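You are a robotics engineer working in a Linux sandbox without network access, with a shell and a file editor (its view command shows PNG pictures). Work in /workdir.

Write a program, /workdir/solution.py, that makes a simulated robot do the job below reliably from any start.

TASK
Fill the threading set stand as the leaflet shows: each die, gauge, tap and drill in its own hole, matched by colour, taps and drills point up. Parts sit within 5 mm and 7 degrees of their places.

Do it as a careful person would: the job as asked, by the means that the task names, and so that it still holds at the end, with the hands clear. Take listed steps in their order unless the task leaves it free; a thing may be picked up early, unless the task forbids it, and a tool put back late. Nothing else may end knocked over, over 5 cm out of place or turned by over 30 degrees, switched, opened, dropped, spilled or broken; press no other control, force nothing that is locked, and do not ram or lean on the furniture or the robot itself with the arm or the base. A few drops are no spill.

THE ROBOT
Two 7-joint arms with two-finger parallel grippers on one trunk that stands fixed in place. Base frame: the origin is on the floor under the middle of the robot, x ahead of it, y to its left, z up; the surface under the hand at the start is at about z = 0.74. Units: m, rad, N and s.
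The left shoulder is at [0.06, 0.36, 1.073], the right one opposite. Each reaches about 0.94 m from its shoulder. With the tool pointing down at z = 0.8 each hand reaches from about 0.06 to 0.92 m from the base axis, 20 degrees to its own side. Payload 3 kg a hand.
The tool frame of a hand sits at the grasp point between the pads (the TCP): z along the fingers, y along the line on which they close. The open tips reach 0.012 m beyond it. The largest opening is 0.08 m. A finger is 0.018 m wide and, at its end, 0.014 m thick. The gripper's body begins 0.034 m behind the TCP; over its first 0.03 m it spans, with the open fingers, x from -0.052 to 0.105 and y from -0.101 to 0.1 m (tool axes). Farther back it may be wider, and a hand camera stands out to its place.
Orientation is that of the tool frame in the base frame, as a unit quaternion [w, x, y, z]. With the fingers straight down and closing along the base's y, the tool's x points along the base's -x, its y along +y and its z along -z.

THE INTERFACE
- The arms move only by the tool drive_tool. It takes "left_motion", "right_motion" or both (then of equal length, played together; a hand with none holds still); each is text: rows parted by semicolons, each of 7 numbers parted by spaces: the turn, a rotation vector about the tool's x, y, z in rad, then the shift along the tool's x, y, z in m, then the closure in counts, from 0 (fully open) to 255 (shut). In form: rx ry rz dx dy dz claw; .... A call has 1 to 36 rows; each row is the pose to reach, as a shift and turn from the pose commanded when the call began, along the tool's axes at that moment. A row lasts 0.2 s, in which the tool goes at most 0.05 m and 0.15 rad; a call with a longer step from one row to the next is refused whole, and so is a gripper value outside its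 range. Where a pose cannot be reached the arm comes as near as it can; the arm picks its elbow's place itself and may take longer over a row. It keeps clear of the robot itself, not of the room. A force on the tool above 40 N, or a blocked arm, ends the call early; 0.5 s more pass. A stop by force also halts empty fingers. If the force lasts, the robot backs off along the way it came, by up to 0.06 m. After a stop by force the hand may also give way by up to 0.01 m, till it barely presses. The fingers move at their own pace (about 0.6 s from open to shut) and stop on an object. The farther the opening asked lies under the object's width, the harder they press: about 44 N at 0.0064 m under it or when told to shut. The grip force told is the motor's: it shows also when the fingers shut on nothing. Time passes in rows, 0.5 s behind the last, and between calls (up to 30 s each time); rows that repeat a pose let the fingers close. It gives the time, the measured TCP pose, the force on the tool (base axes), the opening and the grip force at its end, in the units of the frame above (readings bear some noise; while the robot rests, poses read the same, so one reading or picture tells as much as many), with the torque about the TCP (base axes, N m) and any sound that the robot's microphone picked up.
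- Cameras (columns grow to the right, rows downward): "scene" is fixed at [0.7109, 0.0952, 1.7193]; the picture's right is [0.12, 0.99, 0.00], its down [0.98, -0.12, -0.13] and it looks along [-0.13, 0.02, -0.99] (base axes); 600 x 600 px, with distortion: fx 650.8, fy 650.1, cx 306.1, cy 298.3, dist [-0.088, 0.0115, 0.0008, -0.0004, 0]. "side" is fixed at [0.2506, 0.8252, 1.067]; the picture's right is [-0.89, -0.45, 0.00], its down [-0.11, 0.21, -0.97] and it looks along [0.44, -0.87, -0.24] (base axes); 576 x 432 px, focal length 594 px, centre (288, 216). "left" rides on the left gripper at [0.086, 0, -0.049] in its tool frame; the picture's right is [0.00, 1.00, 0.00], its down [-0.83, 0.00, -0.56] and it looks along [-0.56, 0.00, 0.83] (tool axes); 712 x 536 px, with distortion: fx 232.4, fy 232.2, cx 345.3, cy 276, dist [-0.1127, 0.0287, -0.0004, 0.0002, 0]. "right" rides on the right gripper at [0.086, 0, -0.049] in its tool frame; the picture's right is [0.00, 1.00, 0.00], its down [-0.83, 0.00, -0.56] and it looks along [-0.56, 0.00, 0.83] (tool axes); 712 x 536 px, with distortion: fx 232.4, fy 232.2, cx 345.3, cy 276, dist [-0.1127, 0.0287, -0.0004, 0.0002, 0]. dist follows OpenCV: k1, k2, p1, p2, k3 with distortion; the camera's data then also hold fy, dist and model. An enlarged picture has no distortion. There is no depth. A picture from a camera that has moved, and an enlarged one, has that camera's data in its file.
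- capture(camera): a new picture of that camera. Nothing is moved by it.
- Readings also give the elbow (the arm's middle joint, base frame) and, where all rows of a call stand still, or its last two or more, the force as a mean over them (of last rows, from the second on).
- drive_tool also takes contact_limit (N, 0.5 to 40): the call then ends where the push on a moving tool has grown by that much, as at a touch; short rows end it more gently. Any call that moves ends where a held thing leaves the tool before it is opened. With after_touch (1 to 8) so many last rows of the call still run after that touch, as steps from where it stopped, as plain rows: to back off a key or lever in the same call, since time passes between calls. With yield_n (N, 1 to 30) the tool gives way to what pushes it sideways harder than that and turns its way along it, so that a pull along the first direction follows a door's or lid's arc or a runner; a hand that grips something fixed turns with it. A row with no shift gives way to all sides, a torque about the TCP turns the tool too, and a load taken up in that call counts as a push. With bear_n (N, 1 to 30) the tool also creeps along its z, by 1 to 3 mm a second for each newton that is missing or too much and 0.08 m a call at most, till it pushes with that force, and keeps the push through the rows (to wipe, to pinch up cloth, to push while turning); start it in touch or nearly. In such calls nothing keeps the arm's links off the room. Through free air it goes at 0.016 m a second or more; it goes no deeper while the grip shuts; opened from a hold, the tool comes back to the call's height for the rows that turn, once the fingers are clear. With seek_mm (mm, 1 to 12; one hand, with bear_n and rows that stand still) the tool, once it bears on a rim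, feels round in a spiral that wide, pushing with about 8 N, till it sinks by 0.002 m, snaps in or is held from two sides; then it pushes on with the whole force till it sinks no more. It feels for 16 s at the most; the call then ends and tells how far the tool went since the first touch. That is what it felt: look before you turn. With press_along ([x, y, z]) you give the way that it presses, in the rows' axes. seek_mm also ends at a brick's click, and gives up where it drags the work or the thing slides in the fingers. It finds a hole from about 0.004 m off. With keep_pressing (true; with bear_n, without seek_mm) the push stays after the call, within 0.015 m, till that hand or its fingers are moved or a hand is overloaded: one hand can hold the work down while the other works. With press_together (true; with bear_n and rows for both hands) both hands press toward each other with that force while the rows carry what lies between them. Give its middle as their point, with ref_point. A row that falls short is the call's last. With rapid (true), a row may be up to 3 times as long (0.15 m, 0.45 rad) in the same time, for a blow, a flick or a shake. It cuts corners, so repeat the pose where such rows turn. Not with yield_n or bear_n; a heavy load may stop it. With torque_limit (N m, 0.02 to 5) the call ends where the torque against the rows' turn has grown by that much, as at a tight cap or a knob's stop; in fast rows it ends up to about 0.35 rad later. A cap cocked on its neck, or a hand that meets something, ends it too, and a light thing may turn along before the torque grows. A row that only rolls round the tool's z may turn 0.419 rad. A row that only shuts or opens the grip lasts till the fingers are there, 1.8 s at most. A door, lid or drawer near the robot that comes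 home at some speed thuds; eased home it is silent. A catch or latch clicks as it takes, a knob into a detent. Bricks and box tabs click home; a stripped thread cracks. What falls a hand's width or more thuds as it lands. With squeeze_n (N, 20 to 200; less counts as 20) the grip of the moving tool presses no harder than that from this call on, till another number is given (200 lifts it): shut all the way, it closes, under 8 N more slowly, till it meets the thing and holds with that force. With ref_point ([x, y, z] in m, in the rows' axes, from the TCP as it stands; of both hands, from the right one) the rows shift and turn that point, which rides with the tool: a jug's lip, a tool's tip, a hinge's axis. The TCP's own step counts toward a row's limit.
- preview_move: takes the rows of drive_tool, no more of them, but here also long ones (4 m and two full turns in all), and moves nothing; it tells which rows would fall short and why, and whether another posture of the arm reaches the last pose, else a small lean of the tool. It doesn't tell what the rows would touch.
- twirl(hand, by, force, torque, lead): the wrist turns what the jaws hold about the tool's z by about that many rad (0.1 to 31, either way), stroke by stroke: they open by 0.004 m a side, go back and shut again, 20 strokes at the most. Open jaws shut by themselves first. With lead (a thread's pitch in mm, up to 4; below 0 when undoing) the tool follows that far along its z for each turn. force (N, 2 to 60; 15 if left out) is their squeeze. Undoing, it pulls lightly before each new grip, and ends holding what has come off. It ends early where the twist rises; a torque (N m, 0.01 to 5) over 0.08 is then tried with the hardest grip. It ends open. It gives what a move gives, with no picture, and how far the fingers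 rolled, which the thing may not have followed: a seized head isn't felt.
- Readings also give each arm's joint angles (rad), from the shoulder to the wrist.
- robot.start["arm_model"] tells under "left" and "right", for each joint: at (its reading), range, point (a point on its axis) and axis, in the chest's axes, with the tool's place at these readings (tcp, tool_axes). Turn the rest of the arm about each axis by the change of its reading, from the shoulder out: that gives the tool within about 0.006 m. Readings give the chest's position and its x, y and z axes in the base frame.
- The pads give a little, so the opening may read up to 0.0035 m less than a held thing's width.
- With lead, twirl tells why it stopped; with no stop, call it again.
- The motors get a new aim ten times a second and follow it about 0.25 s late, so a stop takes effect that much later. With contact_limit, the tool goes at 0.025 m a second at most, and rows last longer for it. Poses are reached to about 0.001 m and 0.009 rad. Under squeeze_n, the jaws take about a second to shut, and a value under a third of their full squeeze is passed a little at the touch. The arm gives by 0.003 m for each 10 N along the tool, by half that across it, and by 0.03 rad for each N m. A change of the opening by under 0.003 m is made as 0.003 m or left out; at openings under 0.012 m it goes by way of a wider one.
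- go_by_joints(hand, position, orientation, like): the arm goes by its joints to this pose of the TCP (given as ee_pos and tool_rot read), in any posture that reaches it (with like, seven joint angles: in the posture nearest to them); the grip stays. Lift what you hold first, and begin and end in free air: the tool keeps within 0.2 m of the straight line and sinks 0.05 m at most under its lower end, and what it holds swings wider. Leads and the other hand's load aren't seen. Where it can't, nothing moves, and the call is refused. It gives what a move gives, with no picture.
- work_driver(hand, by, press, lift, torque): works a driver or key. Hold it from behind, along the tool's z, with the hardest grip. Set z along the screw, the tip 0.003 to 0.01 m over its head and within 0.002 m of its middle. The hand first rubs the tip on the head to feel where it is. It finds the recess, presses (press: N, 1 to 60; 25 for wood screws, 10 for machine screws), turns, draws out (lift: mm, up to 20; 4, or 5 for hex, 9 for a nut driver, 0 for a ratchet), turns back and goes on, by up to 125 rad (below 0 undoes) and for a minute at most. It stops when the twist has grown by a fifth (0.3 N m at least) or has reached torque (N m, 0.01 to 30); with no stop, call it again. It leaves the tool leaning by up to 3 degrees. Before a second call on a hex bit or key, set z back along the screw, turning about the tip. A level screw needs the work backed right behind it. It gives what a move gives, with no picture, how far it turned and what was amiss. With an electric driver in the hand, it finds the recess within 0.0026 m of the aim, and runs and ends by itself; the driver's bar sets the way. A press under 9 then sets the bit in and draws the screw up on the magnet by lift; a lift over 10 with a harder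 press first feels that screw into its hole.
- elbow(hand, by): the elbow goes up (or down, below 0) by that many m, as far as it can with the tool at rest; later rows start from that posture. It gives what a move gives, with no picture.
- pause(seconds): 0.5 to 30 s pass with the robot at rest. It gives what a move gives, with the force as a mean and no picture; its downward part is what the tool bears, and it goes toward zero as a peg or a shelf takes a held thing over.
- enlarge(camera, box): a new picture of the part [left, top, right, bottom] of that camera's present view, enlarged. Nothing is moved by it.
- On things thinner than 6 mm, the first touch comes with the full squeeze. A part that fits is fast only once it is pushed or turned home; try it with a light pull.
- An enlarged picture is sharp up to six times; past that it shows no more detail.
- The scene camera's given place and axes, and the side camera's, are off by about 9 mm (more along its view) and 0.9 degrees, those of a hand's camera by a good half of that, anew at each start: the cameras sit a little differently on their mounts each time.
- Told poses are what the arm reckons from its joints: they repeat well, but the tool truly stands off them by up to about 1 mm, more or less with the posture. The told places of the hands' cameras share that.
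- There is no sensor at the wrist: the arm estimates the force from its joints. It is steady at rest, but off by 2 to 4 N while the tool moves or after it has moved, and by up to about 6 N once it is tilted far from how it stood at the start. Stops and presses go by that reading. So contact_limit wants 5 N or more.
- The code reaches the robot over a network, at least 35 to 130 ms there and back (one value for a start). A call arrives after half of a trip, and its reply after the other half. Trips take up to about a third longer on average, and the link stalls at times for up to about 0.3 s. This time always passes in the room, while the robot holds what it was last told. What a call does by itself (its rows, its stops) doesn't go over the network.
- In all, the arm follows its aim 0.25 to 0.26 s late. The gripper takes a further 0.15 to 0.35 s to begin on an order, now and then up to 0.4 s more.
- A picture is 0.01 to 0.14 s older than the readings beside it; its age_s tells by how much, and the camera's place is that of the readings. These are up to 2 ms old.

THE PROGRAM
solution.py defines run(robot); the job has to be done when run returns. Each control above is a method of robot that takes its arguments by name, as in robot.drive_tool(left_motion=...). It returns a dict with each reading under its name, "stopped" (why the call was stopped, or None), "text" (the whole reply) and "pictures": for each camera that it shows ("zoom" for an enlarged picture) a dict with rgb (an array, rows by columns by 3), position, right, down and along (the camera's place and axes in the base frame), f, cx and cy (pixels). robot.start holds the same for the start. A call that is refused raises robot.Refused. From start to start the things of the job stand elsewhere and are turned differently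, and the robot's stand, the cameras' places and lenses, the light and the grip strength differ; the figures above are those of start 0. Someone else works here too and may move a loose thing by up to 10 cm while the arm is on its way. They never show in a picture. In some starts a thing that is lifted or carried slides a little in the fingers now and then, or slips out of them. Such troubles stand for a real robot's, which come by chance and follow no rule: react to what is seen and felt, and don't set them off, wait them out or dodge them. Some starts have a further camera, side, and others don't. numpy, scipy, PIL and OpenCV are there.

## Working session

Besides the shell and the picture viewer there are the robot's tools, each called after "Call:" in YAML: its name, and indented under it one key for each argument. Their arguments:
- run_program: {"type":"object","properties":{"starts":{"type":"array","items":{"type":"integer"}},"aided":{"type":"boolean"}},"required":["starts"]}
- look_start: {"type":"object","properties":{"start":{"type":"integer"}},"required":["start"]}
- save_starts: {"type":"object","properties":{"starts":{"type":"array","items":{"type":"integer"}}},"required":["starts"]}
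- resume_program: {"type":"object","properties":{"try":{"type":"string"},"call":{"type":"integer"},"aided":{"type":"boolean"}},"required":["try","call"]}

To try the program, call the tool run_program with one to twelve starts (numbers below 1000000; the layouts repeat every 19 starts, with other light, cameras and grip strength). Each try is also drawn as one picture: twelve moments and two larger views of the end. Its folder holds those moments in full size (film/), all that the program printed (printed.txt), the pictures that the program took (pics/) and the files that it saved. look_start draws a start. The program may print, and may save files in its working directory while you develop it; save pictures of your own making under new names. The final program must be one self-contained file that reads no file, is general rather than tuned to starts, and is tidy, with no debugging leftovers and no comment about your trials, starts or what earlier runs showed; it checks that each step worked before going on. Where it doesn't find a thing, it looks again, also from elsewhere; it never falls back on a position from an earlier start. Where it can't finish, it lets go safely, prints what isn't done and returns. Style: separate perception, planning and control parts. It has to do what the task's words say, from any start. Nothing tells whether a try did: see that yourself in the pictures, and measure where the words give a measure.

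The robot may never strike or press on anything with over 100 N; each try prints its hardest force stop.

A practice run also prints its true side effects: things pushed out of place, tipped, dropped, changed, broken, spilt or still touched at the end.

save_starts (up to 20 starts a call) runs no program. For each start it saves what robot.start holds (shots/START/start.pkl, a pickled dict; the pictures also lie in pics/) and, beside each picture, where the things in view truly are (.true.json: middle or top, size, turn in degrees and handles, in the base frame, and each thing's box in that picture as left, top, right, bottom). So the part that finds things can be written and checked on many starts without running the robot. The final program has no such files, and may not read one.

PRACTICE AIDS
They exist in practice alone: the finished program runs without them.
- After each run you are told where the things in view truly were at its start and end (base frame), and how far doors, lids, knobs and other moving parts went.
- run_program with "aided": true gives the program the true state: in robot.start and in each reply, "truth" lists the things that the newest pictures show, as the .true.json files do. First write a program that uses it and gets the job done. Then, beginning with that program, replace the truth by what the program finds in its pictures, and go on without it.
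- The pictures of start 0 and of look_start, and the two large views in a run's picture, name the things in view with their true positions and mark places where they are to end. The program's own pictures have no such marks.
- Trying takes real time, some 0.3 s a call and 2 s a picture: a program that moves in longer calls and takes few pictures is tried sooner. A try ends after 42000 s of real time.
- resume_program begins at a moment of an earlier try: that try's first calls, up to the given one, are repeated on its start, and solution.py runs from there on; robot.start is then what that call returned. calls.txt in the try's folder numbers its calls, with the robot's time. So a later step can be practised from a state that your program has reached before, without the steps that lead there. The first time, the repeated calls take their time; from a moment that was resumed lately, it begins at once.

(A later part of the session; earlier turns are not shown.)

```bash
cd /workdir && cat src/6_task.py
```

```text
# ======================================================================================================
# Task: looking round
# ======================================================================================================

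PARKED = {hand: tool_pose([0.35, 0.55 * side, 1.08]) for hand, side in SIDE.items()}
PARKED_JOINTS = [-0.2, -0.69, -0.34, 2.65, -0.23, 1.16, -0.37]


class Trouble(Exception):
    """A step did not work, so what is where has to be looked at again."""


class NoWay(Trouble):
    """No grasp was found for a part as things stand."""


def around(points, margin):
    """The corners of a box round the points."""
    points = np.reshape(points, (-1, 3))
    return (points[:, None] + grid(*[[-margin, margin]] * 3)).reshape(-1, 3)


def stand_corners(stand):
    return stand(grid([-1, 1], [-1, 1], [0]) * np.r_[STAND_HALF, 0])


class Lookout:
    """Finds out what is where, with the scene camera and with both hands' cameras."""

    def __init__(self, robot, arms):
        self.arms, self.scene = arms, Camera(robot, "scene")
        self.bench, self.refuted = None, []

    def park(self, arm):
        parked = PARKED[arm.hand]
        if np.linalg.norm(arm.aim.p - parked.p) > 5 * MM:
            arm.rise_clear()
            if not arm.go(parked):
                arm.swing_to(parked, PARKED_JOINTS)

    def take_turn(self, hand):
        """The arm that is to work, with the other one out of its way."""
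        self.park(self.arms[HANDS[1 - HANDS.index(hand)]])
        return self.arms[hand]

    def visit(self, hand, poses):
        """Bring an empty hand to each of the poses, high over the table, and yield its whole view there."""
        arm = self.take_turn(hand)
        arm.rise_clear()
        arm.claw = claw_for(0.08)
        for pose in poses:
            arm.go(pose)
            yield arm.camera.whole()

    def stand_in(self, camera, whole, near=None):
        """The stand's pose and the enlarged view that shows it, or None."""
        if near is None:
            rough, _ = search_stand(whole, (0.65, 0), (0.3, 0.4), np.radians(np.arange(0, 360, 2)))
        else:
            rough, _ = search_stand(whole, near.p[:2], (0.05, 0.05), near.yaw + np.radians(np.arange(-5, 5.1, 1)))
        view = camera.close(whole, around(stand_corners(rough), 10 * MM))
        stand, rings = fit_stand([view], rough, shift=0.02)
        if rings < 9: log("stand_in", camera.name, rings)  # DEV
        return (stand, view) if rings >= 7 else None

    def rough_stand(self):
        """The stand from above or, failing that, from the hands."""
        for arm in self.arms.values():
            self.park(arm)
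        found = self.stand_in(self.scene, self.scene.whole())
        if found:
            return level(found[0])
        for hand in HANDS:
            for whole in self.visit(hand, viewpoints(hand, Pose(p=[0.65, 0, RING_Z]))):
                found = self.stand_in(self.arms[hand].camera, whole)
                if found:
                    self.park(self.arms[hand])
                    return level(found[0])
        raise Trouble("the stand was not found")

    def follow_stand(self, arm):
        """Find the stand again with the camera of a hand that holds a part."""
        for height in (0.0, 0.06, 0.06):
            arm.go(arm.aim.shifted(UP * height))
            found = self.stand_in(arm.camera, arm.camera.whole()) or self.stand_in(self.scene, self.scene.whole())
            if found:
                log("STAND MOVED", self.bench.stand.step_to(level(found[0])) * 1000)  # DEV
                self.bench.move_stand(level(found[0]))
                return
        raise Trouble("the stand is not where it was")

    def survey(self):
        """Calibrate the cameras on the stand, then map the table and find every part."""
        stand = self.rough_stand()
        overview = self.scene.whole()
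        from_above = self.stand_in(self.scene, overview, stand)
        points = grid(np.arange(-0.28, 0.4, 0.02), np.arange(-0.38, 0.39, 0.02), [0]) + stand.p
        points = points[find_leaflet(overview, stand).inverse()(points)[:, 0] < 20 * MM]
        shots = [(self.scene, view) for view in self.scene.tiles(overview, points, zoom=3.0)]
        stands = []
        for hand in HANDS:
            found, views = self.tour(hand, stand, points)
            stands += [found] if found else []
            shots += [(self.arms[hand].camera, view) for view in views]
        if not stands:
            raise Trouble("the hands' cameras did not find the stand")
        stand = level(stands[0].nudged(stands[0].step_to(stands[-1]) / 2))
        if from_above:
            seen, view = from_above
            self.scene.cast = colour_cast(view, seen)
            self.scene.error = view.told.inverse() @ stand @ seen.inverse() @ view.pose
        overview = self.scene.view(overview.picture)
        bench = Bench(stand, find_leaflet(overview, stand))
        bench.clutter = map_clutter(overview, stand)
        self.find_parts(bench, [camera.view(view.picture) for camera, view in shots])
        self.bench = bench

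    def tour(self, hand, stand, points):
        """Look at the stand and the points from several sides; gives the stand's pose, or None, and the views."""
        camera, sightings, views = self.arms[hand].camera, [], []
        for whole in self.visit(hand, viewpoints(hand, stand)):
            found = self.stand_in(camera, whole, stand)
            if found:
                pose, view = found
                sightings.append((view.told, view.pose.inverse() @ pose))
                camera.cast = colour_cast(view, pose)
            views += camera.tiles(whole, points[np.linalg.norm(points - whole.pose.p, axis=1) < 0.48])
        if len(sightings) < 3:
            return None, views
        error, pose, worst = calibrate_mount(sightings, stand)
        log("mount", hand, Pose().step_to(error) * 1000, round(worst, 1), pose.p * 1000, round(pose.yaw, 4))  # DEV
        if worst > 8:
            return None, views
        camera.error = error
        return pose, views

    def find_parts(self, bench, views):
        """Search the views; look more closely where a part is doubtful, and all over while one is missing."""
        known = self.bench.parts if self.bench else {}
        expected = {part: [known[part]] if part in known else [] for part in PARTS}
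        low, high = bench.stand.p[:2] - [0.45, 0.55], bench.stand.p[:2] + [0.4, 0.55]
        sure = {}
        for rows in ([-0.2, 0.12], [-0.33, -0.05, 0.2], []):
            bench.parts = Search(views, low, high, bench.stand, bench.leaflet, sure, self.refuted).find(expected)
            log("found", " ".join("%.2f%s" % (bench.parts[p].score, "*" * bench.seated(p)) if p in bench.parts else "-" for p in PARTS))  # DEV
            sure = {part: seen for part, seen in bench.parts.items() if seen.sure}
            doubtful = {part: seen for part, seen in bench.parts.items() if not seen.sure}
            missing = len(bench.parts) < len(PARTS) or any(seen.score < SURE and not seen.upright
                                                           for seen in doubtful.values())
            if not rows or not (missing or doubtful and len(rows) == 2):
                break
            places = [seen.pose(UP * part.paint_height) for part, seen in doubtful.items()]
            if missing:
                places += list(bench.stand.p + grid(rows, [-0.28, 0, 0.28], [0]))
            expected.update({part: expected[part] + [seen] for part, seen in doubtful.items()})
            views = views + self.close_views(places)
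        for p, seen in bench.parts.items():  # DEV
            if p not in known or np.linalg.norm(known[p].pose.p - seen.pose.p) > 5 * MM:  # DEV
                if known or not seen.upright: log("  at", p.name, seen.pose.p * 1000, seen.pose.axis, seen.floor)  # DEV
        bench.slots = [seen.pose.p for seen in bench.parts.values() if seen.floor == RACK_Z]
        bench.slots += self.bench.slots if self.bench else []
        bench.racks = map_racks(bench.slots)

    def close_views(self, places):
        views = []
        for hand in HANDS:
            camera, done = self.arms[hand].camera, []
            for place in places:
                if (place[1] > 0) == (hand == "left") and all(np.hypot(*(place - other)[:2]) > 0.06 for other in done):
                    done.append(place)
                    box = grid([-0.09, 0.09], [-0.09, 0.09], [0]) + [place[0], place[1], RACK_Z]
                    views += [camera.close(whole, box) for whole in self.visit(hand, viewpoints_over(hand, place))]
        return views


# ======================================================================================================
# Task: moving the parts
# ======================================================================================================

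TRIES_PER_PART = 8
TRIES_PER_HOLE = 9
SURVEYS_AT_THE_END = 3


def close_up(arm, whole, part, pose, margin):
    return arm.camera.close(whole, around(part.spine(pose)[0][[0, -1]], part.head_radius + margin))


def hover_over(part, seen, tool):
    """The tool pose raised until the fingers are well over the part."""
    points, radii = part.spine(seen.pose)
    top = points[:, 2].max() + (0 if seen.upright else radii.max())
    return tool.shifted(UP * (max(top - tool.p[2], 0) + 40 * MM))


class Load:
    """A part in a hand. How it sits there is kept up to date from the hand's camera."""

    def __init__(self, arm, part, seen):
        self.arm, self.part, self.score = arm, part, ENOUGH
        whole = arm.camera.whole()
        self.in_camera = whole.pose.inverse() @ between_pads(seen.pose, arm.measured)
        self.look(0.3 * MM, whole, seen.floor)

    @property
    def held(self):
        widths = 2 * np.array([self.part.foot_radius, self.part.head_radius])
        return max(0.6 * widths.min() - 2 * MM, 2 * MM) < self.arm.opening < 1.16 * widths.max() + MM

    def check(self, arrived=True):
        if not self.held:
            raise Trouble("it is no longer in the fingers")
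        if not arrived:
            raise Trouble("the arm was stopped on its way")

    def look(self, slide, whole=None, floor=0.0):
        """Find the part in new pictures, having slid by about so much; gives its pose and the views."""
        arm, part = self.arm, self.part
        whole = whole or arm.camera.whole()
        prior = whole.pose @ self.in_camera
        views = [close_up(arm, whole, part, prior, 8 * MM)]
        if part.kind != "die" and not floor:
            views.append(arm.camera.close(whole, around([prior.p - UP * 6 * MM, prior(UP * 12 * MM)], part.ring_radius + 2 * MM)))
        pose, score = fit_held(views, part, prior, arm.measured, floor, slide)
        if score < self.score - 0.07:
            other, better = search_held(views, part, prior, arm.measured, floor)
            log("WIDE", round(self.score, 2), round(score, 2), round(better, 2), Pose().step_to(prior.inverse() @ other) * 1000)  # DEV
            pose, score = (other, better) if better > score + 0.03 else (pose, score)
        dump("work", part, pose, floor, [whole] + views)  # DEV
        self.change = Pose().step_to(prior.inverse() @ pose) * 1000  # DEV
        if score < 0.3:
            pose = prior
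        self.in_camera, self.in_tool, self.score = whole.pose.inverse() @ pose, arm.measured.inverse() @ pose, score
        return pose, [whole] + views

    def outline(self):
        """Points on the part in the tool frame."""
        points, radii = self.part.spine(self.in_tool)
        sideways = np.r_[self.in_tool.R.T[:2], -self.in_tool.R.T[:2]]
        return (points[:, None] + radii[:, None, None] * sideways).reshape(-1, 3)


class Job:
    """Moves the parts one by one in the leaflet's order, checking each step."""

    def __init__(self, robot):
        self.arms = {hand: Arm(robot, hand) for hand in HANDS}
        self.lookout = Lookout(robot, self.arms)
        self.tries = dict.fromkeys(PARTS, 0)
        self.failed_grasps = {part: [] for part in PARTS}
        self.rings = 0  # DEV

    @property
    def bench(self):
        return self.lookout.bench

    def survey(self):
        for attempts_left in (2, 1, 0):
            try:
                return self.lookout.survey()
            except Trouble:
                if not attempts_left:
                    raise

    def fill_stand(self):
        self.survey()
        for _ in range(SURVEYS_AT_THE_END):
            self.move_all()
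            self.survey()
            if all(self.bench.seated(part) for part in PARTS):
                return

    def move_all(self):
        order, stuck = [], set()
        while waiting := [part for part in PARTS if part in self.bench.parts and not self.bench.seated(part)
                          and part not in stuck and self.tries[part] < TRIES_PER_PART]:
            waiting = [part for part in waiting if part.kind == waiting[0].kind]
            order = [part for part in order if part in waiting]
            order = order if len(order) == len(waiting) else best_order(self.bench, waiting)
            try:
                self.move(order[0])
                stuck.clear()
            except NoWay:
                log("NO WAY", order[0].name)  # DEV
                stuck.add(order[0])
            except Trouble as trouble:
                print(f"{order[0].name}: {trouble}")
                log("TROUBLE", order[0].name, trouble)  # DEV
                self.survey()

    def move(self, part):
        """Bring a part into its hole, or one leg nearer to it."""
        arm, leg = self.approach(part)
        origin = self.bench.parts[part]
        load = self.pick(arm, part, leg)
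        del self.bench.parts[part]
        try:
            goal = self.bring(load, leg.goal, leg.put)
        except Trouble:
            if load.held:
                self.failed_grasps[part].append(leg)
                self.set_back(load, origin, leg.pick)
            raise
        self.let_go(load, goal)

    def choose(self, part):
        """The best leg that an arm can follow from where it is, and the way to hover over its grasp."""
        def cost(leg):
            return leg.cost + sum(3 for old in self.failed_grasps[part]
                                  if old.hand == leg.hand and np.linalg.norm(old.pick.R - leg.pick.R) < 0.4)

        obstacles, seen = self.bench.obstacles(), self.bench.parts[part]
        for leg in sorted(plan(self.bench, part), key=cost)[:20]:
            arm = self.lookout.take_turn(leg.hand)
            way = route(leg.hand, arm.aim, hover_over(part, seen, leg.pick), 0.08, obstacles, lowest=TABLE_Z + 0.16)
            if arm.can_follow(*way, leg.pick, leg.pick.shifted(UP * 0.05), leg.put.shifted(UP * 0.05), leg.put):
                log("leg", part.name, leg.hand, round(leg.cost, 1), "tilt", round(np.degrees(np.arcsin(leg.pick.R[2, 0]))), "" if leg.goal.hole_of is part else "VIA %s" % (leg.goal.hole_of.name if leg.goal.hole_of else leg.goal.pose.axis))  # DEV
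                return arm, leg, way
            log("cannot follow", leg.hand, round(leg.cost, 1))  # DEV
        raise NoWay

    def approach(self, part):
        """Hover over the part and look at it again, until it is where the grasp expects it."""
        for attempt in range(4):
            arm, leg, way = self.choose(part)
            self.tries[part] += attempt == 0
            arm.claw = claw_for(opening_for(part))
            if not arm.go(*way):
                self.failed_grasps[part].append(leg)
                raise Trouble("the arm did not get over it")
            before = self.bench.parts[part]
            tilt = 0.001 if before.upright else 0.02
            view = close_up(arm, arm.camera.whole(), part, before.pose, 8 * MM)
            seen = refine([view], part, before, [2 * MM, 2 * MM, 0.1 * MM if before.upright else 2 * MM, tilt, tilt],
                          8 * MM, 0.2 * MM)
            change = before.pose.step_to(seen.pose)
            dump("look", part, seen.pose, seen.floor, [view])  # DEV
            log("hover", round(seen.score, 2), change * 1000)  # DEV
            if seen.score < ENOUGH:
                self.lookout.refuted.append((part, before.pose(UP * part.paint_height)))
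                self.failed_grasps[part].append(leg)
                raise Trouble("it is not where it was seen")
            self.bench.parts[part] = seen
            if np.linalg.norm(change[:3]) < 3 * MM and np.linalg.norm(change[3:]) < 0.08:
                leg.pick = seen.pose @ before.pose.inverse() @ leg.pick
                return arm, leg
        raise Trouble("it did not stay in one place")

    def pick(self, arm, part, leg):
        seen = self.bench.parts[part]
        hover = hover_over(part, seen, leg.pick).shifted(-UP * 5 * MM)
        arm.go(hover)
        depth = hover.p[2] - leg.pick.p[2]
        went = arm.feel(-UP * depth, limit=9)
        log("down", round((went - depth) * 1000, 1), arm.force) if went < depth - 0.1 * MM else None  # DEV
        if went > depth - 2.5 * MM:
            arm.set_opening(0)
            load = Load(arm, part, seen)
            log("grasp", arm.opening, round(load.score, 2), load.change)  # DEV
            if load.held and load.score > 0.2:
                return load
            arm.set_opening(opening_for(part))
        arm.go(hover, stride=20 * MM)
        self.failed_grasps[part].append(leg)
        raise Trouble("the fingers did not get hold of it")

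    def bring(self, load, goal, like):
        """Lift the part, carry it to the goal with the tool turned about like this, and lower it there."""
        arm = load.arm
        pose = arm.measured @ load.in_tool
        out = pose.axis if pose.lean < 0.15 else UP
        load.check(arm.go(arm.aim.shifted(out * (load.part.hole_depth + 8 * MM)), stride=12 * MM))
        for _ in range(4):
            goal = seat_in(self.bench.stand, goal.hole_of) if goal.hole_of else goal
            if self.carry(load, goal, like) and self.lower(load, goal):
                return goal
        raise Trouble("it could not be brought to its place")

    def carry(self, load, goal, like):
        """Bring the part to just over the goal; false if a look from high up shows that the way has to change."""
        arm, obstacles = load.arm, self.bench.obstacles()
        R, p = tools_for(load.in_tool, goal)
        costs = np.minimum(pose_costs(arm.hand, R, p, opening_for(load.part) - 3 * MM, obstacles), 50)
        best = np.argmin(costs + 2 * np.linalg.norm(R - like.R, axis=(1, 2)))
        tool, foot = Pose(R[best], p[best]), load.in_tool.p
        above = tool.shifted(UP * max(goal.pose.p[2] + goal.depth + 12 * MM - tool(foot)[2], 8 * MM))
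        way = route(arm.hand, arm.aim, above, arm.opening, obstacles, load.outline(), above.p[2] + 12 * MM)
        load.check(arm.go(*way[:-1]))
        _, views = load.look(3 * MM)
        log("high", round(load.score, 2), load.change)  # DEV
        if goal.hole_of and not self.stand_in(load, views):
            return False
        if np.linalg.norm(load.in_tool.p - foot) > 4 * MM:
            return False
        load.check(arm.go(above, stride=25 * MM))
        return True

    def stand_in(self, load, views):
        """The stand's pose as these views show it. If it has been moved, it is found again and None is given."""
        stand, rings = fit_stand(views, self.bench.stand, shift=1 * MM, lean=0.004)
        self.rings = rings  # DEV
        if rings >= 4 and np.linalg.norm(stand.p - self.bench.stand.p) < 5 * MM:
            return stand
        log("RINGS", rings, self.bench.stand.step_to(stand) * 1000)  # DEV
        load.arm.go(load.arm.aim.shifted(UP * 20 * MM))
        self.lookout.follow_stand(load.arm)
        return None

    def lower(self, load, goal):
        """Steer the foot down to the goal by sight and feel it home; false if the stand has been moved."""
        arm, part = load.arm, load.part
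        if not goal.depth:
            pose, _ = load.look(1.5 * MM)
            load.check(arm.go(arm.aim.swung(np.cross(pose.axis, goal.pose.axis), pose.p)))
            arm.feel(-UP * 35 * MM, limit=6)
            return True
        for attempt in range(TRIES_PER_HOLE):
            aside = about_up(2.4 * attempt)[:, 0] * 0.25 * MM * np.sqrt(max(attempt - 1, 0))
            for gap in (7 * MM, 3.5 * MM, 1.2 * MM):
                pose, views = load.look(1.5 * MM)
                mouth = goal.pose.p + UP * goal.depth
                if goal.hole_of:
                    stand = self.stand_in(load, views)
                    if not stand:
                        return False
                    mouth = stand(goal.hole_of.hole) + UP * (STAND_Z - RING_Z)
                lean = np.cross(pose.axis, goal.pose.axis)
                log("  off", (mouth - pose.p) * 1000, "lean", lean[:2] * 1000, round(load.score, 2), self.rings, load.change[[0, 2, 4]])  # DEV
                lean *= np.linalg.norm(lean) > (0.012 if gap > 2 * MM else 0.025)
                load.check(arm.go(arm.aim.swung(lean, pose.p).shifted(mouth + aside + UP * gap - pose.p)))
            sunk = arm.feel(-UP * (gap + goal.depth + 8 * MM)) - gap
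            log("sunk", part.name, round(sunk * 1000, 1), arm.force)  # DEV
            load.check()
            if part.kind == "die":
                enough = 1 * MM if attempt == 0 else -2 * MM  # the fingertips may meet the stand first
            else:
                enough = goal.depth - 4 * MM if attempt < 3 else 8 * MM
            if sunk > enough:
                return True
            load.check(arm.go(arm.aim.shifted(UP * (max(sunk, 0) + 11 * MM)), stride=12 * MM))
        raise Trouble("it did not go into the hole")

    def set_back(self, load, origin, like):
        """Return a part to where it was taken or, failing that, let it down onto what is under it."""
        try:
            self.bring(load, origin, like)
        except Trouble:
            if load.held:
                load.arm.feel(-UP * 0.2)
        load.arm.set_opening(opening_for(load.part) - 3 * MM)
        self.bench.parts[load.part] = origin

    def let_go(self, load, goal):
        """Open the fingers, rise, and see that the part has stayed where it was put."""
        arm, part = load.arm, load.part
        arm.set_opening(opening_for(part) - 3 * MM)
        arm.go(hover_over(part, goal, arm.aim), stride=20 * MM)
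        view = close_up(arm, arm.camera.whole(), part, goal.pose, 10 * MM)
        if goal.hole_of:
            seen = fit_in_hole([view], part, goal)
        else:
            seen = refine([view], part, goal, [2 * MM, 2 * MM, 0.1 * MM if goal.upright else 2 * MM, 0.02, 0.02], 8 * MM, 0.2 * MM)
        dump("placed", part, seen.pose, seen.floor, [view])  # DEV
        log("placed", round(seen.score, 2), goal.pose.step_to(seen.pose)[:5] * 1000)  # DEV
        self.bench.parts[part] = seen
        if seen.score < ENOUGH or seen.hole_of is not goal.hole_of:
            raise Trouble("it is not seen where it was put")


def run(robot):
    job = Job(robot)
    try:
        job.fill_stand()
    except Trouble as trouble:
        print(f"Given up: {trouble}")
    for arm in job.arms.values():
        job.lookout.park(arm)
    left = [part.name for part in PARTS if not (job.bench and job.bench.seated(part))]
    print("Not in their holes: " + ", ".join(left) if left else "All parts are in their holes.")
```

```bash
cd /workdir && cat dev/build.sh dev/hook.py dev/devtools.py dev/dv.py; cat solution.py | head -30; ls runs dev
```

```text
#!/bin/bash
cd /workdir; (cat src/[0-9]*.py; echo; echo "from devtools import log, dump") > dev/sol.py
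cat > solution.py <<'END'
import sys; sys.path.insert(0, '/workdir/dev')
import sol, hook, devtools
def run(robot):
    devtools.REC[0] = hook.Rec(robot)
    sol.run(devtools.REC[0])
END
"""Records every call of a run (development only)."""
import pickle, time, numpy as np, cv2
class Rec:
    def __init__(s, robot):
        s._r = robot; s.start = robot.start; s.Refused = robot.Refused; s.log = open('log.pkl', 'wb'); s.n = 0; s.truth = robot.start.get('truth')
        s.txt = open('replies.txt', 'w'); s.ids = {}
        pickle.dump(('start', {}, {k: v for k, v in robot.start.items() if k != 'pictures'}), s.log)
    def __getattr__(s, name):
        f = getattr(s._r, name)
        def call(**kw):
            try: r = f(**kw)
            except s.Refused as e:
                s.n += 1; pickle.dump((name, kw, {'refused': str(e)}), s.log); s.txt.write(f"{s.n} {name} REFUSED {e}\n"); raise
            s.n += 1
            if r.get('truth'): s.truth = r['truth']
            lean = dict(r); lean['pictures'] = {}
            for k, p in r.get('pictures', {}).items():
                s.ids[id(p)] = s.n
                lean['pictures'][k] = {**p, 'rgb': None, 'jpg': cv2.imencode('.jpg', p['rgb'], [cv2.IMWRITE_JPEG_QUALITY, 97, cv2.IMWRITE_JPEG_SAMPLING_FACTOR, cv2.IMWRITE_JPEG_SAMPLING_FACTOR_444])[1]}
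            pickle.dump((name, kw, lean), s.log); s.log.flush()
            h = 'left' if 'left_motion' in kw else 'right'
            more = f"{r['time_s']} {r[h+'_ee_pos']} {r[h+'_wrist_force']} {r[h+'_opening']} {r['stopped'] or ''}" if name == 'drive_tool' else r.get('text', '')[:200]
            sound = [l for l in r.get('text', '').split('\n') if 'sound' in l or 'heard' in l]
            s.txt.write(f"{s.n} {name} { {k: (v if len(str(v)) < 40 else str(v).count(';') + 1) for k, v in kw.items()} } {more!r} {sound or ''}\n"); s.txt.flush()
            return r
        return call
def load(path):
    out = []
    with open(path + '/log.pkl', 'rb') as f:
        while True:
            try: out.append(pickle.load(f))
            except (EOFError, pickle.UnpicklingError): return out
def picture(L, n):
    p = dict(next(iter(L[n][2]['pictures'].values()))); p['rgb'] = cv2.imdecode(p['jpg'], 1); return p
"""log() and dump() for development runs."""
import time, pickle, numpy as np, os
np.set_printoptions(precision=2, suppress=True, linewidth=200)
T0=time.time(); REC=[None]; F={}
def log(*a):
    if REC[0] is None: return print(*a)
    if 'log' not in F: F['log']=open('dev.txt','w')
    print('[%d %ds]'%(REC[0].n, time.time()-T0),*a,file=F['log'],flush=True)
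def dump(tag,part,pose,floor,views,stand=None):
    if REC[0] is None: return
    if 'dump' not in F: F['dump']=open('dump.pkl','wb')
    ids=[REC[0].ids.get(id(v.picture)) for v in views]
    pickle.dump(dict(n=REC[0].n,tag=tag,part=part.name,pose=(pose.R,pose.p),floor=floor,ids=ids,cams=[(v.pose.R,v.pose.p,v.cast) for v in views],stand=stand and (stand.R,stand.p)),F['dump']); F['dump'].flush()
"""View dumps: dv.py RUN n1 n2 ..."""
import sys,pickle,hook
from sol import *
from mont import mont
np.set_printoptions(precision=2, suppress=True, linewidth=200)
BY={p.name:p for p in PARTS}
def dumps(run):
    out=[]
    with open(f'/workdir/runs/{run}/dump.pkl','rb') as f:
        while True:
            try: out.append(pickle.load(f))
            except EOFError: return out
def vws(L,d):
    out=[]
    for n,(R,p,cast) in zip(d['ids'],d['cams']):
        v=View(hook.picture(L,n),None,cast); v.pose=Pose(R,p); out.append(v)
    return out
def draw(v,part,pose,floor=0,img=None,stand=None):
    img=v.rgb[:,:,::-1].copy() if img is None else img
    f,o=in_sight(v,part,pose,floor); px,n,_=across(v,pose,o)
    for p,k in zip(px,o[3]): cv2.circle(img,tuple(np.int32(np.clip(p,-999,9999)*16)),12,(255,0,255) if k==PAINT else (255,255,0),-1,cv2.LINE_AA,4)
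    if stand:
        a=np.radians(np.arange(0,360,10)); c=np.c_[np.cos(a),np.sin(a),0*a]
        for q in PARTS:
            for p in v.project(stand(q.hole+q.ring_radius*c)): cv2.circle(img,tuple(np.int32(np.clip(p,-999,9999)*16)),10,(0,0,0),-1,cv2.LINE_AA,4)
    return img
if __name__=='__main__':
    run=sys.argv[1]; L=hook.load('/workdir/runs/'+run); ims=[]; labs=[]
    for d in dumps(run):
        if d['n'] in map(int,sys.argv[2:]):
            V=vws(L,d)
            for v in V[-2:] if d['tag']=='work' else V:
                ims.append(draw(v,BY[d['part']],Pose(*d['pose']),d['floor'],stand=d['stand'] and Pose(*d['stand']))); labs.append(f"{d['n']} {d['tag']}")
    mont(ims,'/workdir/v/a.png',3 if len(ims)>4 else 2,640 if len(ims)>4 else None,labs)
import sys; sys.path.insert(0, '/workdir/dev')
import sol, hook, devtools
def run(robot):
    devtools.REC[0] = hook.Rec(robot)
    sol.run(devtools.REC[0])
dev:
__pycache__
build.sh
cal0.pkl
cal11.pkl
cal18.pkl
cal27.pkl
cal29.pkl
cal3.pkl
cal36.pkl
cal4.pkl
devtools.py
dv.py
hook.py
m1.py
m2.py
m3.py
mont.py
o1.txt
o2.txt
showlog.py
sol.py
t0.py
t1.py
t10.py
t11.py
t12.py
t13.py
t14.py
t15.py
t16.py
t17.py
t2.py
t3.py
t4.py
t5.py
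t6.py
t7.py
t8.py
t9.py
truth.py
xb.py

runs:
002_start3
004_start0
005_start0
006_start0
007_start0
008_start0
008_start11
008_start18
008_start27
008_start29
008_start3
008_start36
008_start4
009_start1
010_start5
011_start5
012_start5
013_start1
```

```bash
cd /workdir && wc -l runs/013_start1/dev.txt && grep -v "  off" runs/013_start1/dev.txt | cut -c1-170 | tail -150
```

```text
472 runs/013_start1/dev.txt
[1642 1521s] NO WAY blue die
[1642 1521s] NO WAY red die
[1643 1522s] leg yellow gauge left 0.6 tilt 1 
[1646 1524s] hover 0.99 [ 0.35  1.18  0.12  1.33 -0.01 -4.58]
[1651 1528s] grasp 0.0121 0.98 [-1.4   1.44  1.21 -2.14 14.98 13.49]
[1656 1534s] high 0.99 [-0.9   0.17 -0.22  0.86 25.41  6.68]
[1670 1546s] sunk yellow gauge 2.3 [-1.1  0.2  0.5]
[1684 1561s] sunk yellow gauge 19.7 [ 0.6 -0.2  0.3]
[1688 1565s] placed 0.88 [ 1.61  1.5   0.07 39.51 18.98]
[1688 1565s] NO WAY blue die
[1688 1565s] NO WAY red die
[1691 1574s] leg yellow tap right 1.3 tilt -10 
[1694 1577s] hover 0.82 [ 3.26  3.52  0.01 -0.05 -0.02  0.  ]
[1695 1577s] leg yellow tap right 1.3 tilt -10 
[1698 1580s] hover 0.84 [-0.15  0.14  0.02  0.03  0.19 -0.  ]
[1703 1584s] grasp 0.0079 0.85 [-0.02  0.12  0.78 -8.21 -1.64  0.  ]
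[1708 1590s] high 0.86 [-1.48  0.21  0.25  2.45 33.11  0.  ]
[1722 1603s] sunk yellow tap 20.2 [ 0.1 -0.8  3. ]
[1726 1609s] placed 0.84 [  0.18   0.    -0.02 -15.96  -7.74]
[1726 1609s] NO WAY blue die
[1726 1609s] NO WAY red die
[1729 1616s] leg blue tap left 1.4 tilt 0 
[1732 1618s] hover 0.8 [ 1.96  2.16 -0.01 -0.2   0.09 -0.  ]
[1737 1622s] grasp 0.0099 0.84 [ 1.18  1.37 -0.4  -0.18 -8.9  -0.  ]
[1742 1628s] high 0.85 [ 0.24 -0.01 -0.03 -2.53 -6.67 -0.  ]
[1756 1640s] sunk blue tap 2.7 [0.4 0.2 0.3]
[1770 1655s] sunk blue tap 24.2 [1.  0.8 0.3]
[1774 1658s] placed 0.81 [  1.03  -1.1   -0.   -21.21  16.11]
[1774 1658s] NO WAY blue die
[1774 1659s] NO WAY red die
[1775 1660s] leg red tap left 0.4 tilt 0 
[1778 1663s] hover 0.81 [-0.28  1.44  0.    0.29 -0.04  0.  ]
[1783 1667s] grasp 0.0117 0.46 [ 0.77  1.06  0.52 -8.41 -0.39  0.  ]
[1788 1674s] high 0.87 [-0.63 -0.03  0.7   0.11 -4.1  -0.  ]
[1802 1688s] sunk red tap 22.1 [0.6 0.4 0.6]
[1806 1695s] placed 0.62 [ 1.03 -0.81 -0.01 23.89 -2.26]
[1806 1695s] NO WAY blue die
[1806 1695s] NO WAY red die
[1809 1698s] leg green tap right 0.6 tilt 10 
[1813 1702s] hover 0.74 [ 0.13 -0.    0.   -0.11 -0.05 -0.  ]
[1818 1707s] grasp 0.0158 0.8 [ 0.18  0.76  0.24  1.51 -2.26  0.  ]
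[1823 1713s] high 0.82 [-0.67 -0.25  1.44 -4.57 -9.7   0.  ]
[1837 1726s] sunk green tap 19.3 [-0.1 -0.7  2. ]
[1841 1732s] placed 0.82 [ 0.18 -0.56  0.01 -4.58 -7.2 ]
[1841 1733s] NO WAY blue die
[1841 1733s] NO WAY red die
[1842 1739s] leg blue drill right 0.0 tilt 0 
[1845 1741s] hover 0.77 [ 0.01  0.77  0.02 -0.1   0.18  0.  ]
[1850 1745s] grasp 0.0084 0.8 [ 0.16 -0.52  0.52 -8.94  3.12  0.  ]
[1855 1750s] WIDE 0.8 0.71 0.74 [ 4.69  0.43 -6.49  4.79  3.34  0.  ]
[1855 1750s] high 0.71 [  0.93   0.35  -0.34   2.36 -22.67   0.  ]
[1869 1763s] sunk blue drill 21.9 [-0.1 -0.6  3.1]
[1873 1769s] placed 0.78 [  1.11   0.77  -0.01  16.94 -19.85]
[1873 1769s] NO WAY blue die
[1873 1769s] NO WAY red die
[1874 1772s] leg red drill right 0.0 tilt 0 
[1877 1774s] hover 0.69 [ 0.71  6.4   0.03  0.03  0.5  -0.  ]
[1878 1775s] leg red drill right 0.0 tilt 0 
[1881 1776s] hover 0.7 [ 0.15  0.09  0.04 -0.18  0.7  -0.01]
[1886 1780s] grasp 0.0101 0.76 [ 0.59 -1.15  0.14 -9.85 -1.56  0.  ]
[1891 1785s] high 0.76 [ 0.69  0.4  -0.45  3.07 -6.68  0.  ]
[1905 1796s] sunk red drill 21.3 [-0.2 -0.9  1.7]
[1909 1801s] placed 0.77 [-0.   -0.2   0.01  2.19 -1.84]
[1909 1801s] NO WAY blue die
[1909 1801s] NO WAY red die
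[1912 1804s] leg green drill left 0.1 tilt 0 
[1915 1807s] hover 0.78 [ 2.96  3.74 -0.01 -1.06  1.21 -0.  ]
[1916 1807s] leg green drill left 0.1 tilt 0 
[1919 1808s] hover 0.77 [ 0.04  0.24  0.   -0.76  1.2   0.  ]
[1924 1812s] grasp 0.0141 0.82 [ 0.62  1.28 -0.05 -0.03 -1.53 -0.  ]
[1929 1817s] WIDE 0.82 0.75 0.77 [ 2.34  0.04 -4.79 -4.29 -3.67 -0.  ]
[1929 1817s] high 0.75 [ 0.86  0.11 -1.82 -3.28 -4.97 -0.  ]
[1943 1829s] sunk green drill 22.7 [-1.5  0.2  1.1]
[1947 1835s] placed 0.74 [  1.93  -1.06  -0.03 -19.63  -1.7 ]
[1947 1835s] NO WAY blue die
[1947 1835s] NO WAY red die
[1948 1836s] leg yellow drill left 0.6 tilt 0 
[1951 1838s] hover 0.81 [ 2.37  3.13 -0.01 -0.24 -0.04 -0.  ]
[1952 1839s] leg yellow drill left 0.6 tilt 0 
[1955 1840s] hover 0.81 [ 0.   -0.06 -0.01 -0.34  0.03 -0.01]
[1960 1844s] grasp 0.0066 0.84 [  0.99   1.3   -0.09  10.5  -11.03  -0.  ]
[1965 1849s] high 0.9 [ -0.87  -0.12   1.03 -14.74  -2.47  -0.  ]
[1979 1861s] sunk yellow drill 22.0 [ 0.6 -1.1  0.7]
[1983 1867s] placed 0.73 [  2.14   0.61  -0.01 -16.84  18.62]
[1983 1867s] NO WAY blue die
[1983 1867s] NO WAY red die
[2027 1895s] mount left [ 3.23 -5.09 -1.69  2.47 -3.37 -3.86] 4.1 [630.36  15.44 776.6 ] 2.8965
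[2059 1915s] mount right [-0.54 -5.93 -4.97 -1.56  8.71 -0.18] 1.3 [631.04  14.5  776.6 ] 2.9074
[2059 1930s] found 0.62 0.64 0.56 0.58 0.98* 0.80* 0.81* 0.89* 0.64* 0.57* 0.67 0.67* 0.72* 0.66* 0.62 0.66*
[2088 1962s] found 0.69* 0.64 0.73* 0.70* 0.98* 0.80* 0.81* 0.89* 0.64* 0.60* 0.67 0.67* 0.72* 0.66* 0.62 0.66*
[2088 1962s]   at red drill [584.86 -51.54 743.8 ] [0. 0. 1.] 0.766
[2088 1962s]   at red tap [592.34 -10.02 752.43] [ 0.02 -0.02  1.  ] 0.776
[2088 1962s]   at red die [615.81  71.49 770.66] [-0.01 -0.    1.  ] 0.776
[2088 1962s] NO WAY blue die
[2089 1964s] leg red tap right 2.5 tilt 10 
[2092 1967s] hover 0.56 [-0.49 -1.04 -0.01  0.09  0.19  0.  ]
[2097 1972s] grasp 0.0119 0.55 [ -0.1   -1.49   0.21 -16.74  -0.24   0.  ]
[2102 1977s] high 0.78 [-0.97  0.42  0.72  5.9  -5.55 -0.  ]
[2116 1990s] sunk red tap 20.2 [ 1.7 -1.2  2.3]
[2120 1996s] placed 0.78 [ 0.68 -0.01 -0.01 13.57 -7.82]
[2120 1996s] NO WAY blue die
[2121 1997s] leg red drill right 0.6 tilt 10 
[2124 2000s] hover 0.81 [ 4.31  3.    0.01  0.67  0.32 -0.  ]
[2125 2000s] leg red drill right 0.6 tilt 0 
[2128 2002s] hover 0.82 [ 0.73 -0.03  0.02  0.38  0.14 -0.  ]
[2133 2006s] grasp 0.0101 0.63 [ 0.35  1.16  0.11 11.33 -0.68 -0.  ]
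[2138 2011s] high 0.83 [ -1.53  -2.58   5.16 -20.47  -0.75   0.  ]
[2142 2014s] high 0.84 [-0.99  0.33  1.72  1.61 -5.62  0.  ]
[2156 2027s] sunk red drill 24.7 [ 0.8 -0.4  4. ]
[2160 2033s] placed 0.83 [ 0.42 -1.28  0.01 -0.22  3.53]
[2160 2033s] NO WAY blue die
[2204 2061s] mount left [ 4.15 -4.91 -2.72  2.22 -7.5   2.17] 4.1 [629.51  14.28 776.6 ] 2.8894
[2235 2085s] mount right [-0.55 -6.12 -4.94 -1.6   8.95 -0.04] 1.4 [630.92  14.63 776.6 ] 2.9072
[2235 2098s] found 0.63* 0.64* 0.57 0.57 0.91* 0.78* 0.85* 0.88* 0.63* 0.63 0.66* 0.65* 0.66* 0.67* 0.63 0.65*
[2245 2114s] found 0.63* 0.64* 0.66* 0.66* 0.91* 0.78* 0.85* 0.88* 0.63* 0.63 0.66* 0.65* 0.66* 0.67* 0.63 0.65*
[2245 2114s]   at blue tap [651.71 -29.87 743.35] [-0.  0.  1.] 0.766
[2245 2114s]   at red drill [583.77 -52.38 744.03] [ 0. -0.  1.] 0.766
[2247 2117s] leg blue tap right 3.2 tilt 20 
[2250 2121s] hover 0.6 [-1.88  1.11  0.01 -0.15 -0.04 -0.  ]
[2255 2126s] grasp 0.0099 0.54 [ 1.08  0.39 -0.01 -0.72 -3.92  0.  ]
[2260 2133s] WIDE 0.54 0.33 0.77 [  8.35  -0.98   0.89 -11.46 -79.64  -0.6 ]
[2260 2133s] high 0.77 [  8.35  -0.98   0.89 -11.46 -79.64  -0.6 ]
[2264 2136s] high 0.77 [ -0.83   0.02   2.76   5.44 -17.35  -0.  ]
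[2278 2148s] sunk blue tap 5.1 [ 0.6 -0.5  1.9]
[2292 2161s] sunk blue tap 5.3 [0.4 0.6 1.6]
[2306 2174s] sunk blue tap 3.0 [-0.2  0.3  1.5]
[2320 2186s] sunk blue tap 1.3 [0.5 0.8 2.3]
[2334 2202s] sunk blue tap 1.5 [1.2 1.3 0.3]
[2348 2216s] sunk blue tap 6.3 [-0.1  0.   0.8]
[2362 2231s] sunk blue tap 7.1 [1.5 0.9 2.6]
[2376 2246s] sunk blue tap 5.8 [-0.2  0.9  0.9]
[2380 2250s] WIDE 0.64 0.51 0.82 [ -9.8   -0.12   8.74  -4.4  307.19  -0.39]
[2384 2255s] WIDE 0.82 0.52 0.51 [-1.74 -0.51  2.89 -8.76 -8.58  0.29]
[2390 2264s] sunk blue tap 20.6 [0.6 0.5 2.1]
[2394 2270s] placed 0.46 [ 0.85  0.51 -0.02 19.68 -6.63]
[2395 2271s] leg red drill right 0.6 tilt 10 
[2398 2274s] hover 0.74 [ 4.89  3.79  0.04 -0.36  0.28  0.  ]
[2399 2274s] leg red drill right 0.6 tilt 10 
[2402 2276s] hover 0.73 [-0.53  0.43  0.01  0.13  0.01 -0.  ]
[2407 2281s] grasp 0.0099 0.53 [ -3.52  -1.67  -0.07 -10.73  14.2   -0.  ]
[2412 2287s] high 0.71 [  0.74  -0.66   9.    -6.15 -24.09  -0.  ]
[2416 2290s] high 0.74 [ 0.07  0.57  0.58  4.65 -9.3   0.  ]
[2430 2304s] sunk red drill 21.2 [ 0.5 -0.2  3.4]
[2434 2311s] placed 0.72 [ 0.71 -0.22  0.    0.1   2.23]
[2477 2350s] mount left [ 1.45 -6.41 -3.25 -1.6   0.22 -6.4 ] 4.6 [628.95  16.31 776.6 ] 2.9022
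[2508 2378s] mount right [-0.44 -6.04 -5.2  -1.69  8.49  0.14] 0.8 [630.83  14.37 776.6 ] 2.9067
[2508 2394s] found 0.63 0.64* 0.57 0.58 0.87* 0.73* 0.85* 0.84* 0.64 0.59 0.68* 0.63* 0.63* 0.69* 0.63* 0.62
[2528 2427s] found 0.63 0.64* 0.66* 0.67* 0.87* 0.73* 0.85* 0.84* 0.64 0.61* 0.68* 0.63* 0.63* 0.69* 0.63* 0.62
[2528 2427s]   at yellow tap [706.77 -38.35 744.71] [-0. -0.  1.] 0.766
[2528 2427s]   at green drill [528.   -37.3  743.51] [0. 0. 1.] 0.766
```

View /workdir/start0/pics/000_scene.png

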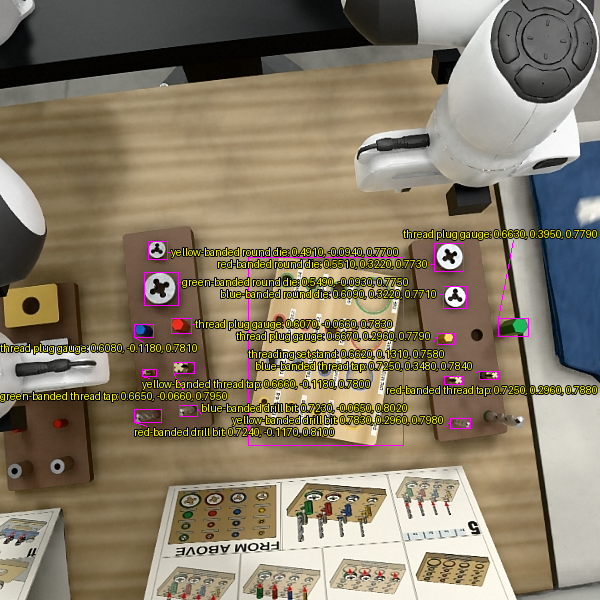

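```bash
cd /workdir && cat dev/t16.py dev/t17.py dev/truth.py | head -120; grep -n "STOPPED" runs/013_start1/dev.txt | cut -c1-200 | head -20
```

```text
import hook,sys,time,re
from sol import *
np.set_printoptions(precision=2, suppress=True, linewidth=200)
run,end=sys.argv[1],int(sys.argv[2]); L=hook.load('/workdir/runs/'+run)
err={}
for line in open(f'/workdir/runs/{run}/dev.txt'):
    m=re.match(r'\[(\d+) .*mount (\w+) \[(.*?)\] \S+ \[(.*?)\] (\S+)',line)
    if m and int(m[1])<=end: err[m[2]]=Pose().nudged(np.array(m[3].split(),float)/1000); St=Pose(about_up(float(m[5])),np.array(m[4].split(),float)/1000)
V=[]
for n in range(end-70,end+1):
    if L[n][0]=='enlarge' and L[n][1]['camera'] in err:
        V.append(View(hook.picture(L,n),err[L[n][1]['camera']]))
del L
t=time.time(); S=Search(V,St.p[:2]-[.45,.55],St.p[:2]+[.4,.55],St,Pose(p=[.85,0,.74]))
for p in PARTS:
    s=S.at_its_hole(p); print(p.name,round(s.score,2),s.hole_of is p,seat_in(St,p).pose.step_to(s.pose)[:5]*1000)
print(len(V),time.time()-t)
import hook,sys,dv
from sol import *
L=hook.load('/workdir/runs/013_start1')
k=0
for n,(name,kw,r) in enumerate(L[:300]):
    if name=='drive_tool':
        h='left' if 'left_motion' in kw else 'right'
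        if kw[h+'_motion'].count(';')>5 and 'contact_limit' not in kw: print(n,h[0],np.array(r[h+'_ee_pos']),np.array(r[h+'_joint angles'])[:5],r[h+'_elbow'][2])
St=Pose(about_up(2.9051),[.6311,.014,RING_Z])
for caps in ((14,21,29,37),(46,53,60,68)):
    S=[]
    for n in caps:
        whole=View(hook.picture(L,n)); v=View(hook.picture(L,n+1))
        rough,_=search_stand(whole,St.p[:2],(.05,.05),St.yaw+np.radians(np.arange(-5,5.1,1)))
        p,rings=fit_stand([v],rough,shift=.02); S.append((v.told,v.pose.inverse()@p))
        p2,r2=fit_stand([v],p,shift=.02)
        print(n,rings,'rough',rough.step_to(p)*1000,'again',r2,p.step_to(p2)*1000,'told moved',whole.told.step_to(v.told)*1000)
    e,st,w=calibrate_mount(S,St)
    for t,s in S: print('   ',st.step_to(t@e@s)*1000)
import json, glob, numpy as np
COL=['yellow','blue','red','green']
def parse(things):
    out={}
    for t in things:
        n=t['name']
        if 'stand' in n: out['stand']=t; continue
        if 'gauge' in n:
            L=max(t['size']); out[('gauge',COL[int(np.argmin(abs(np.array([.066,.07,.074,.078])-L)))])]=t; continue
        c=n.split('-')[0]
        if c not in COL: continue
        k='die' if 'die' in n else 'tap' if 'tap' in n else 'drill'
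        out[(k,c)]=t
    return out
def layout(i):
    th=[]
    for f in sorted(glob.glob(f'/workdir/shots/{i}/pics/*.true.json')): th+=json.load(open(f))['things']
    o=parse(th)
    if ('drill','green') not in o:
        a,b,c=[np.array(o[k]['centre']) for k in (('drill','yellow'),('tap','blue'),('tap','red'))]
        p=a+b-c; p[2]=0.824
        o[('drill','green')]=dict(centre=list(p),foot_top_z=[0.744,0.904],tilt=0,yaw=o[('drill','yellow')]['yaw'],size=[.014,.014,.16])
    return o
def hole(st,k,c):
    a=np.radians(st['yaw']); x=-0.087+0.058*COL.index(c); y=dict(die=-0.052,gauge=-0.002,tap=0.036,drill=0.073)[k]
    return np.array(st['centre'][:2])+[x*np.cos(a)-y*np.sin(a),x*np.sin(a)+y*np.cos(a)]
29:[302 304s] STOPPED left [ -15.68   43.93   -0.8    -1.84   -0.89 -685.53] None
31:[343 352s] STOPPED left [ -5.27 -92.35   1.3    0.84   4.44 503.34] None
32:[346 353s] STOPPED left [  44.31  -37.51    2.3    -1.41    6.26 -577.73] None
33:[349 356s] STOPPED left [  10.12   12.23    2.5     3.74    6.34 -703.65] None
34:[389 392s] STOPPED right [  10.33  -30.96   18.2    -5.23    3.57 -190.01] None
35:[392 394s] STOPPED right [ 60.01 -84.8   18.2    1.65   4.33 905.54] None
36:[395 395s] STOPPED right [  29.02 -124.54   14.6     6.95    4.1  1627.59] None
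101:[916 855s] STOPPED right [-1.23 -1.94 10.59 -4.11 -2.09  2.25] None
138:[1181 1100s] STOPPED left [  3.8    7.05   0.7   -7.58   3.25 -52.6 ] None
```

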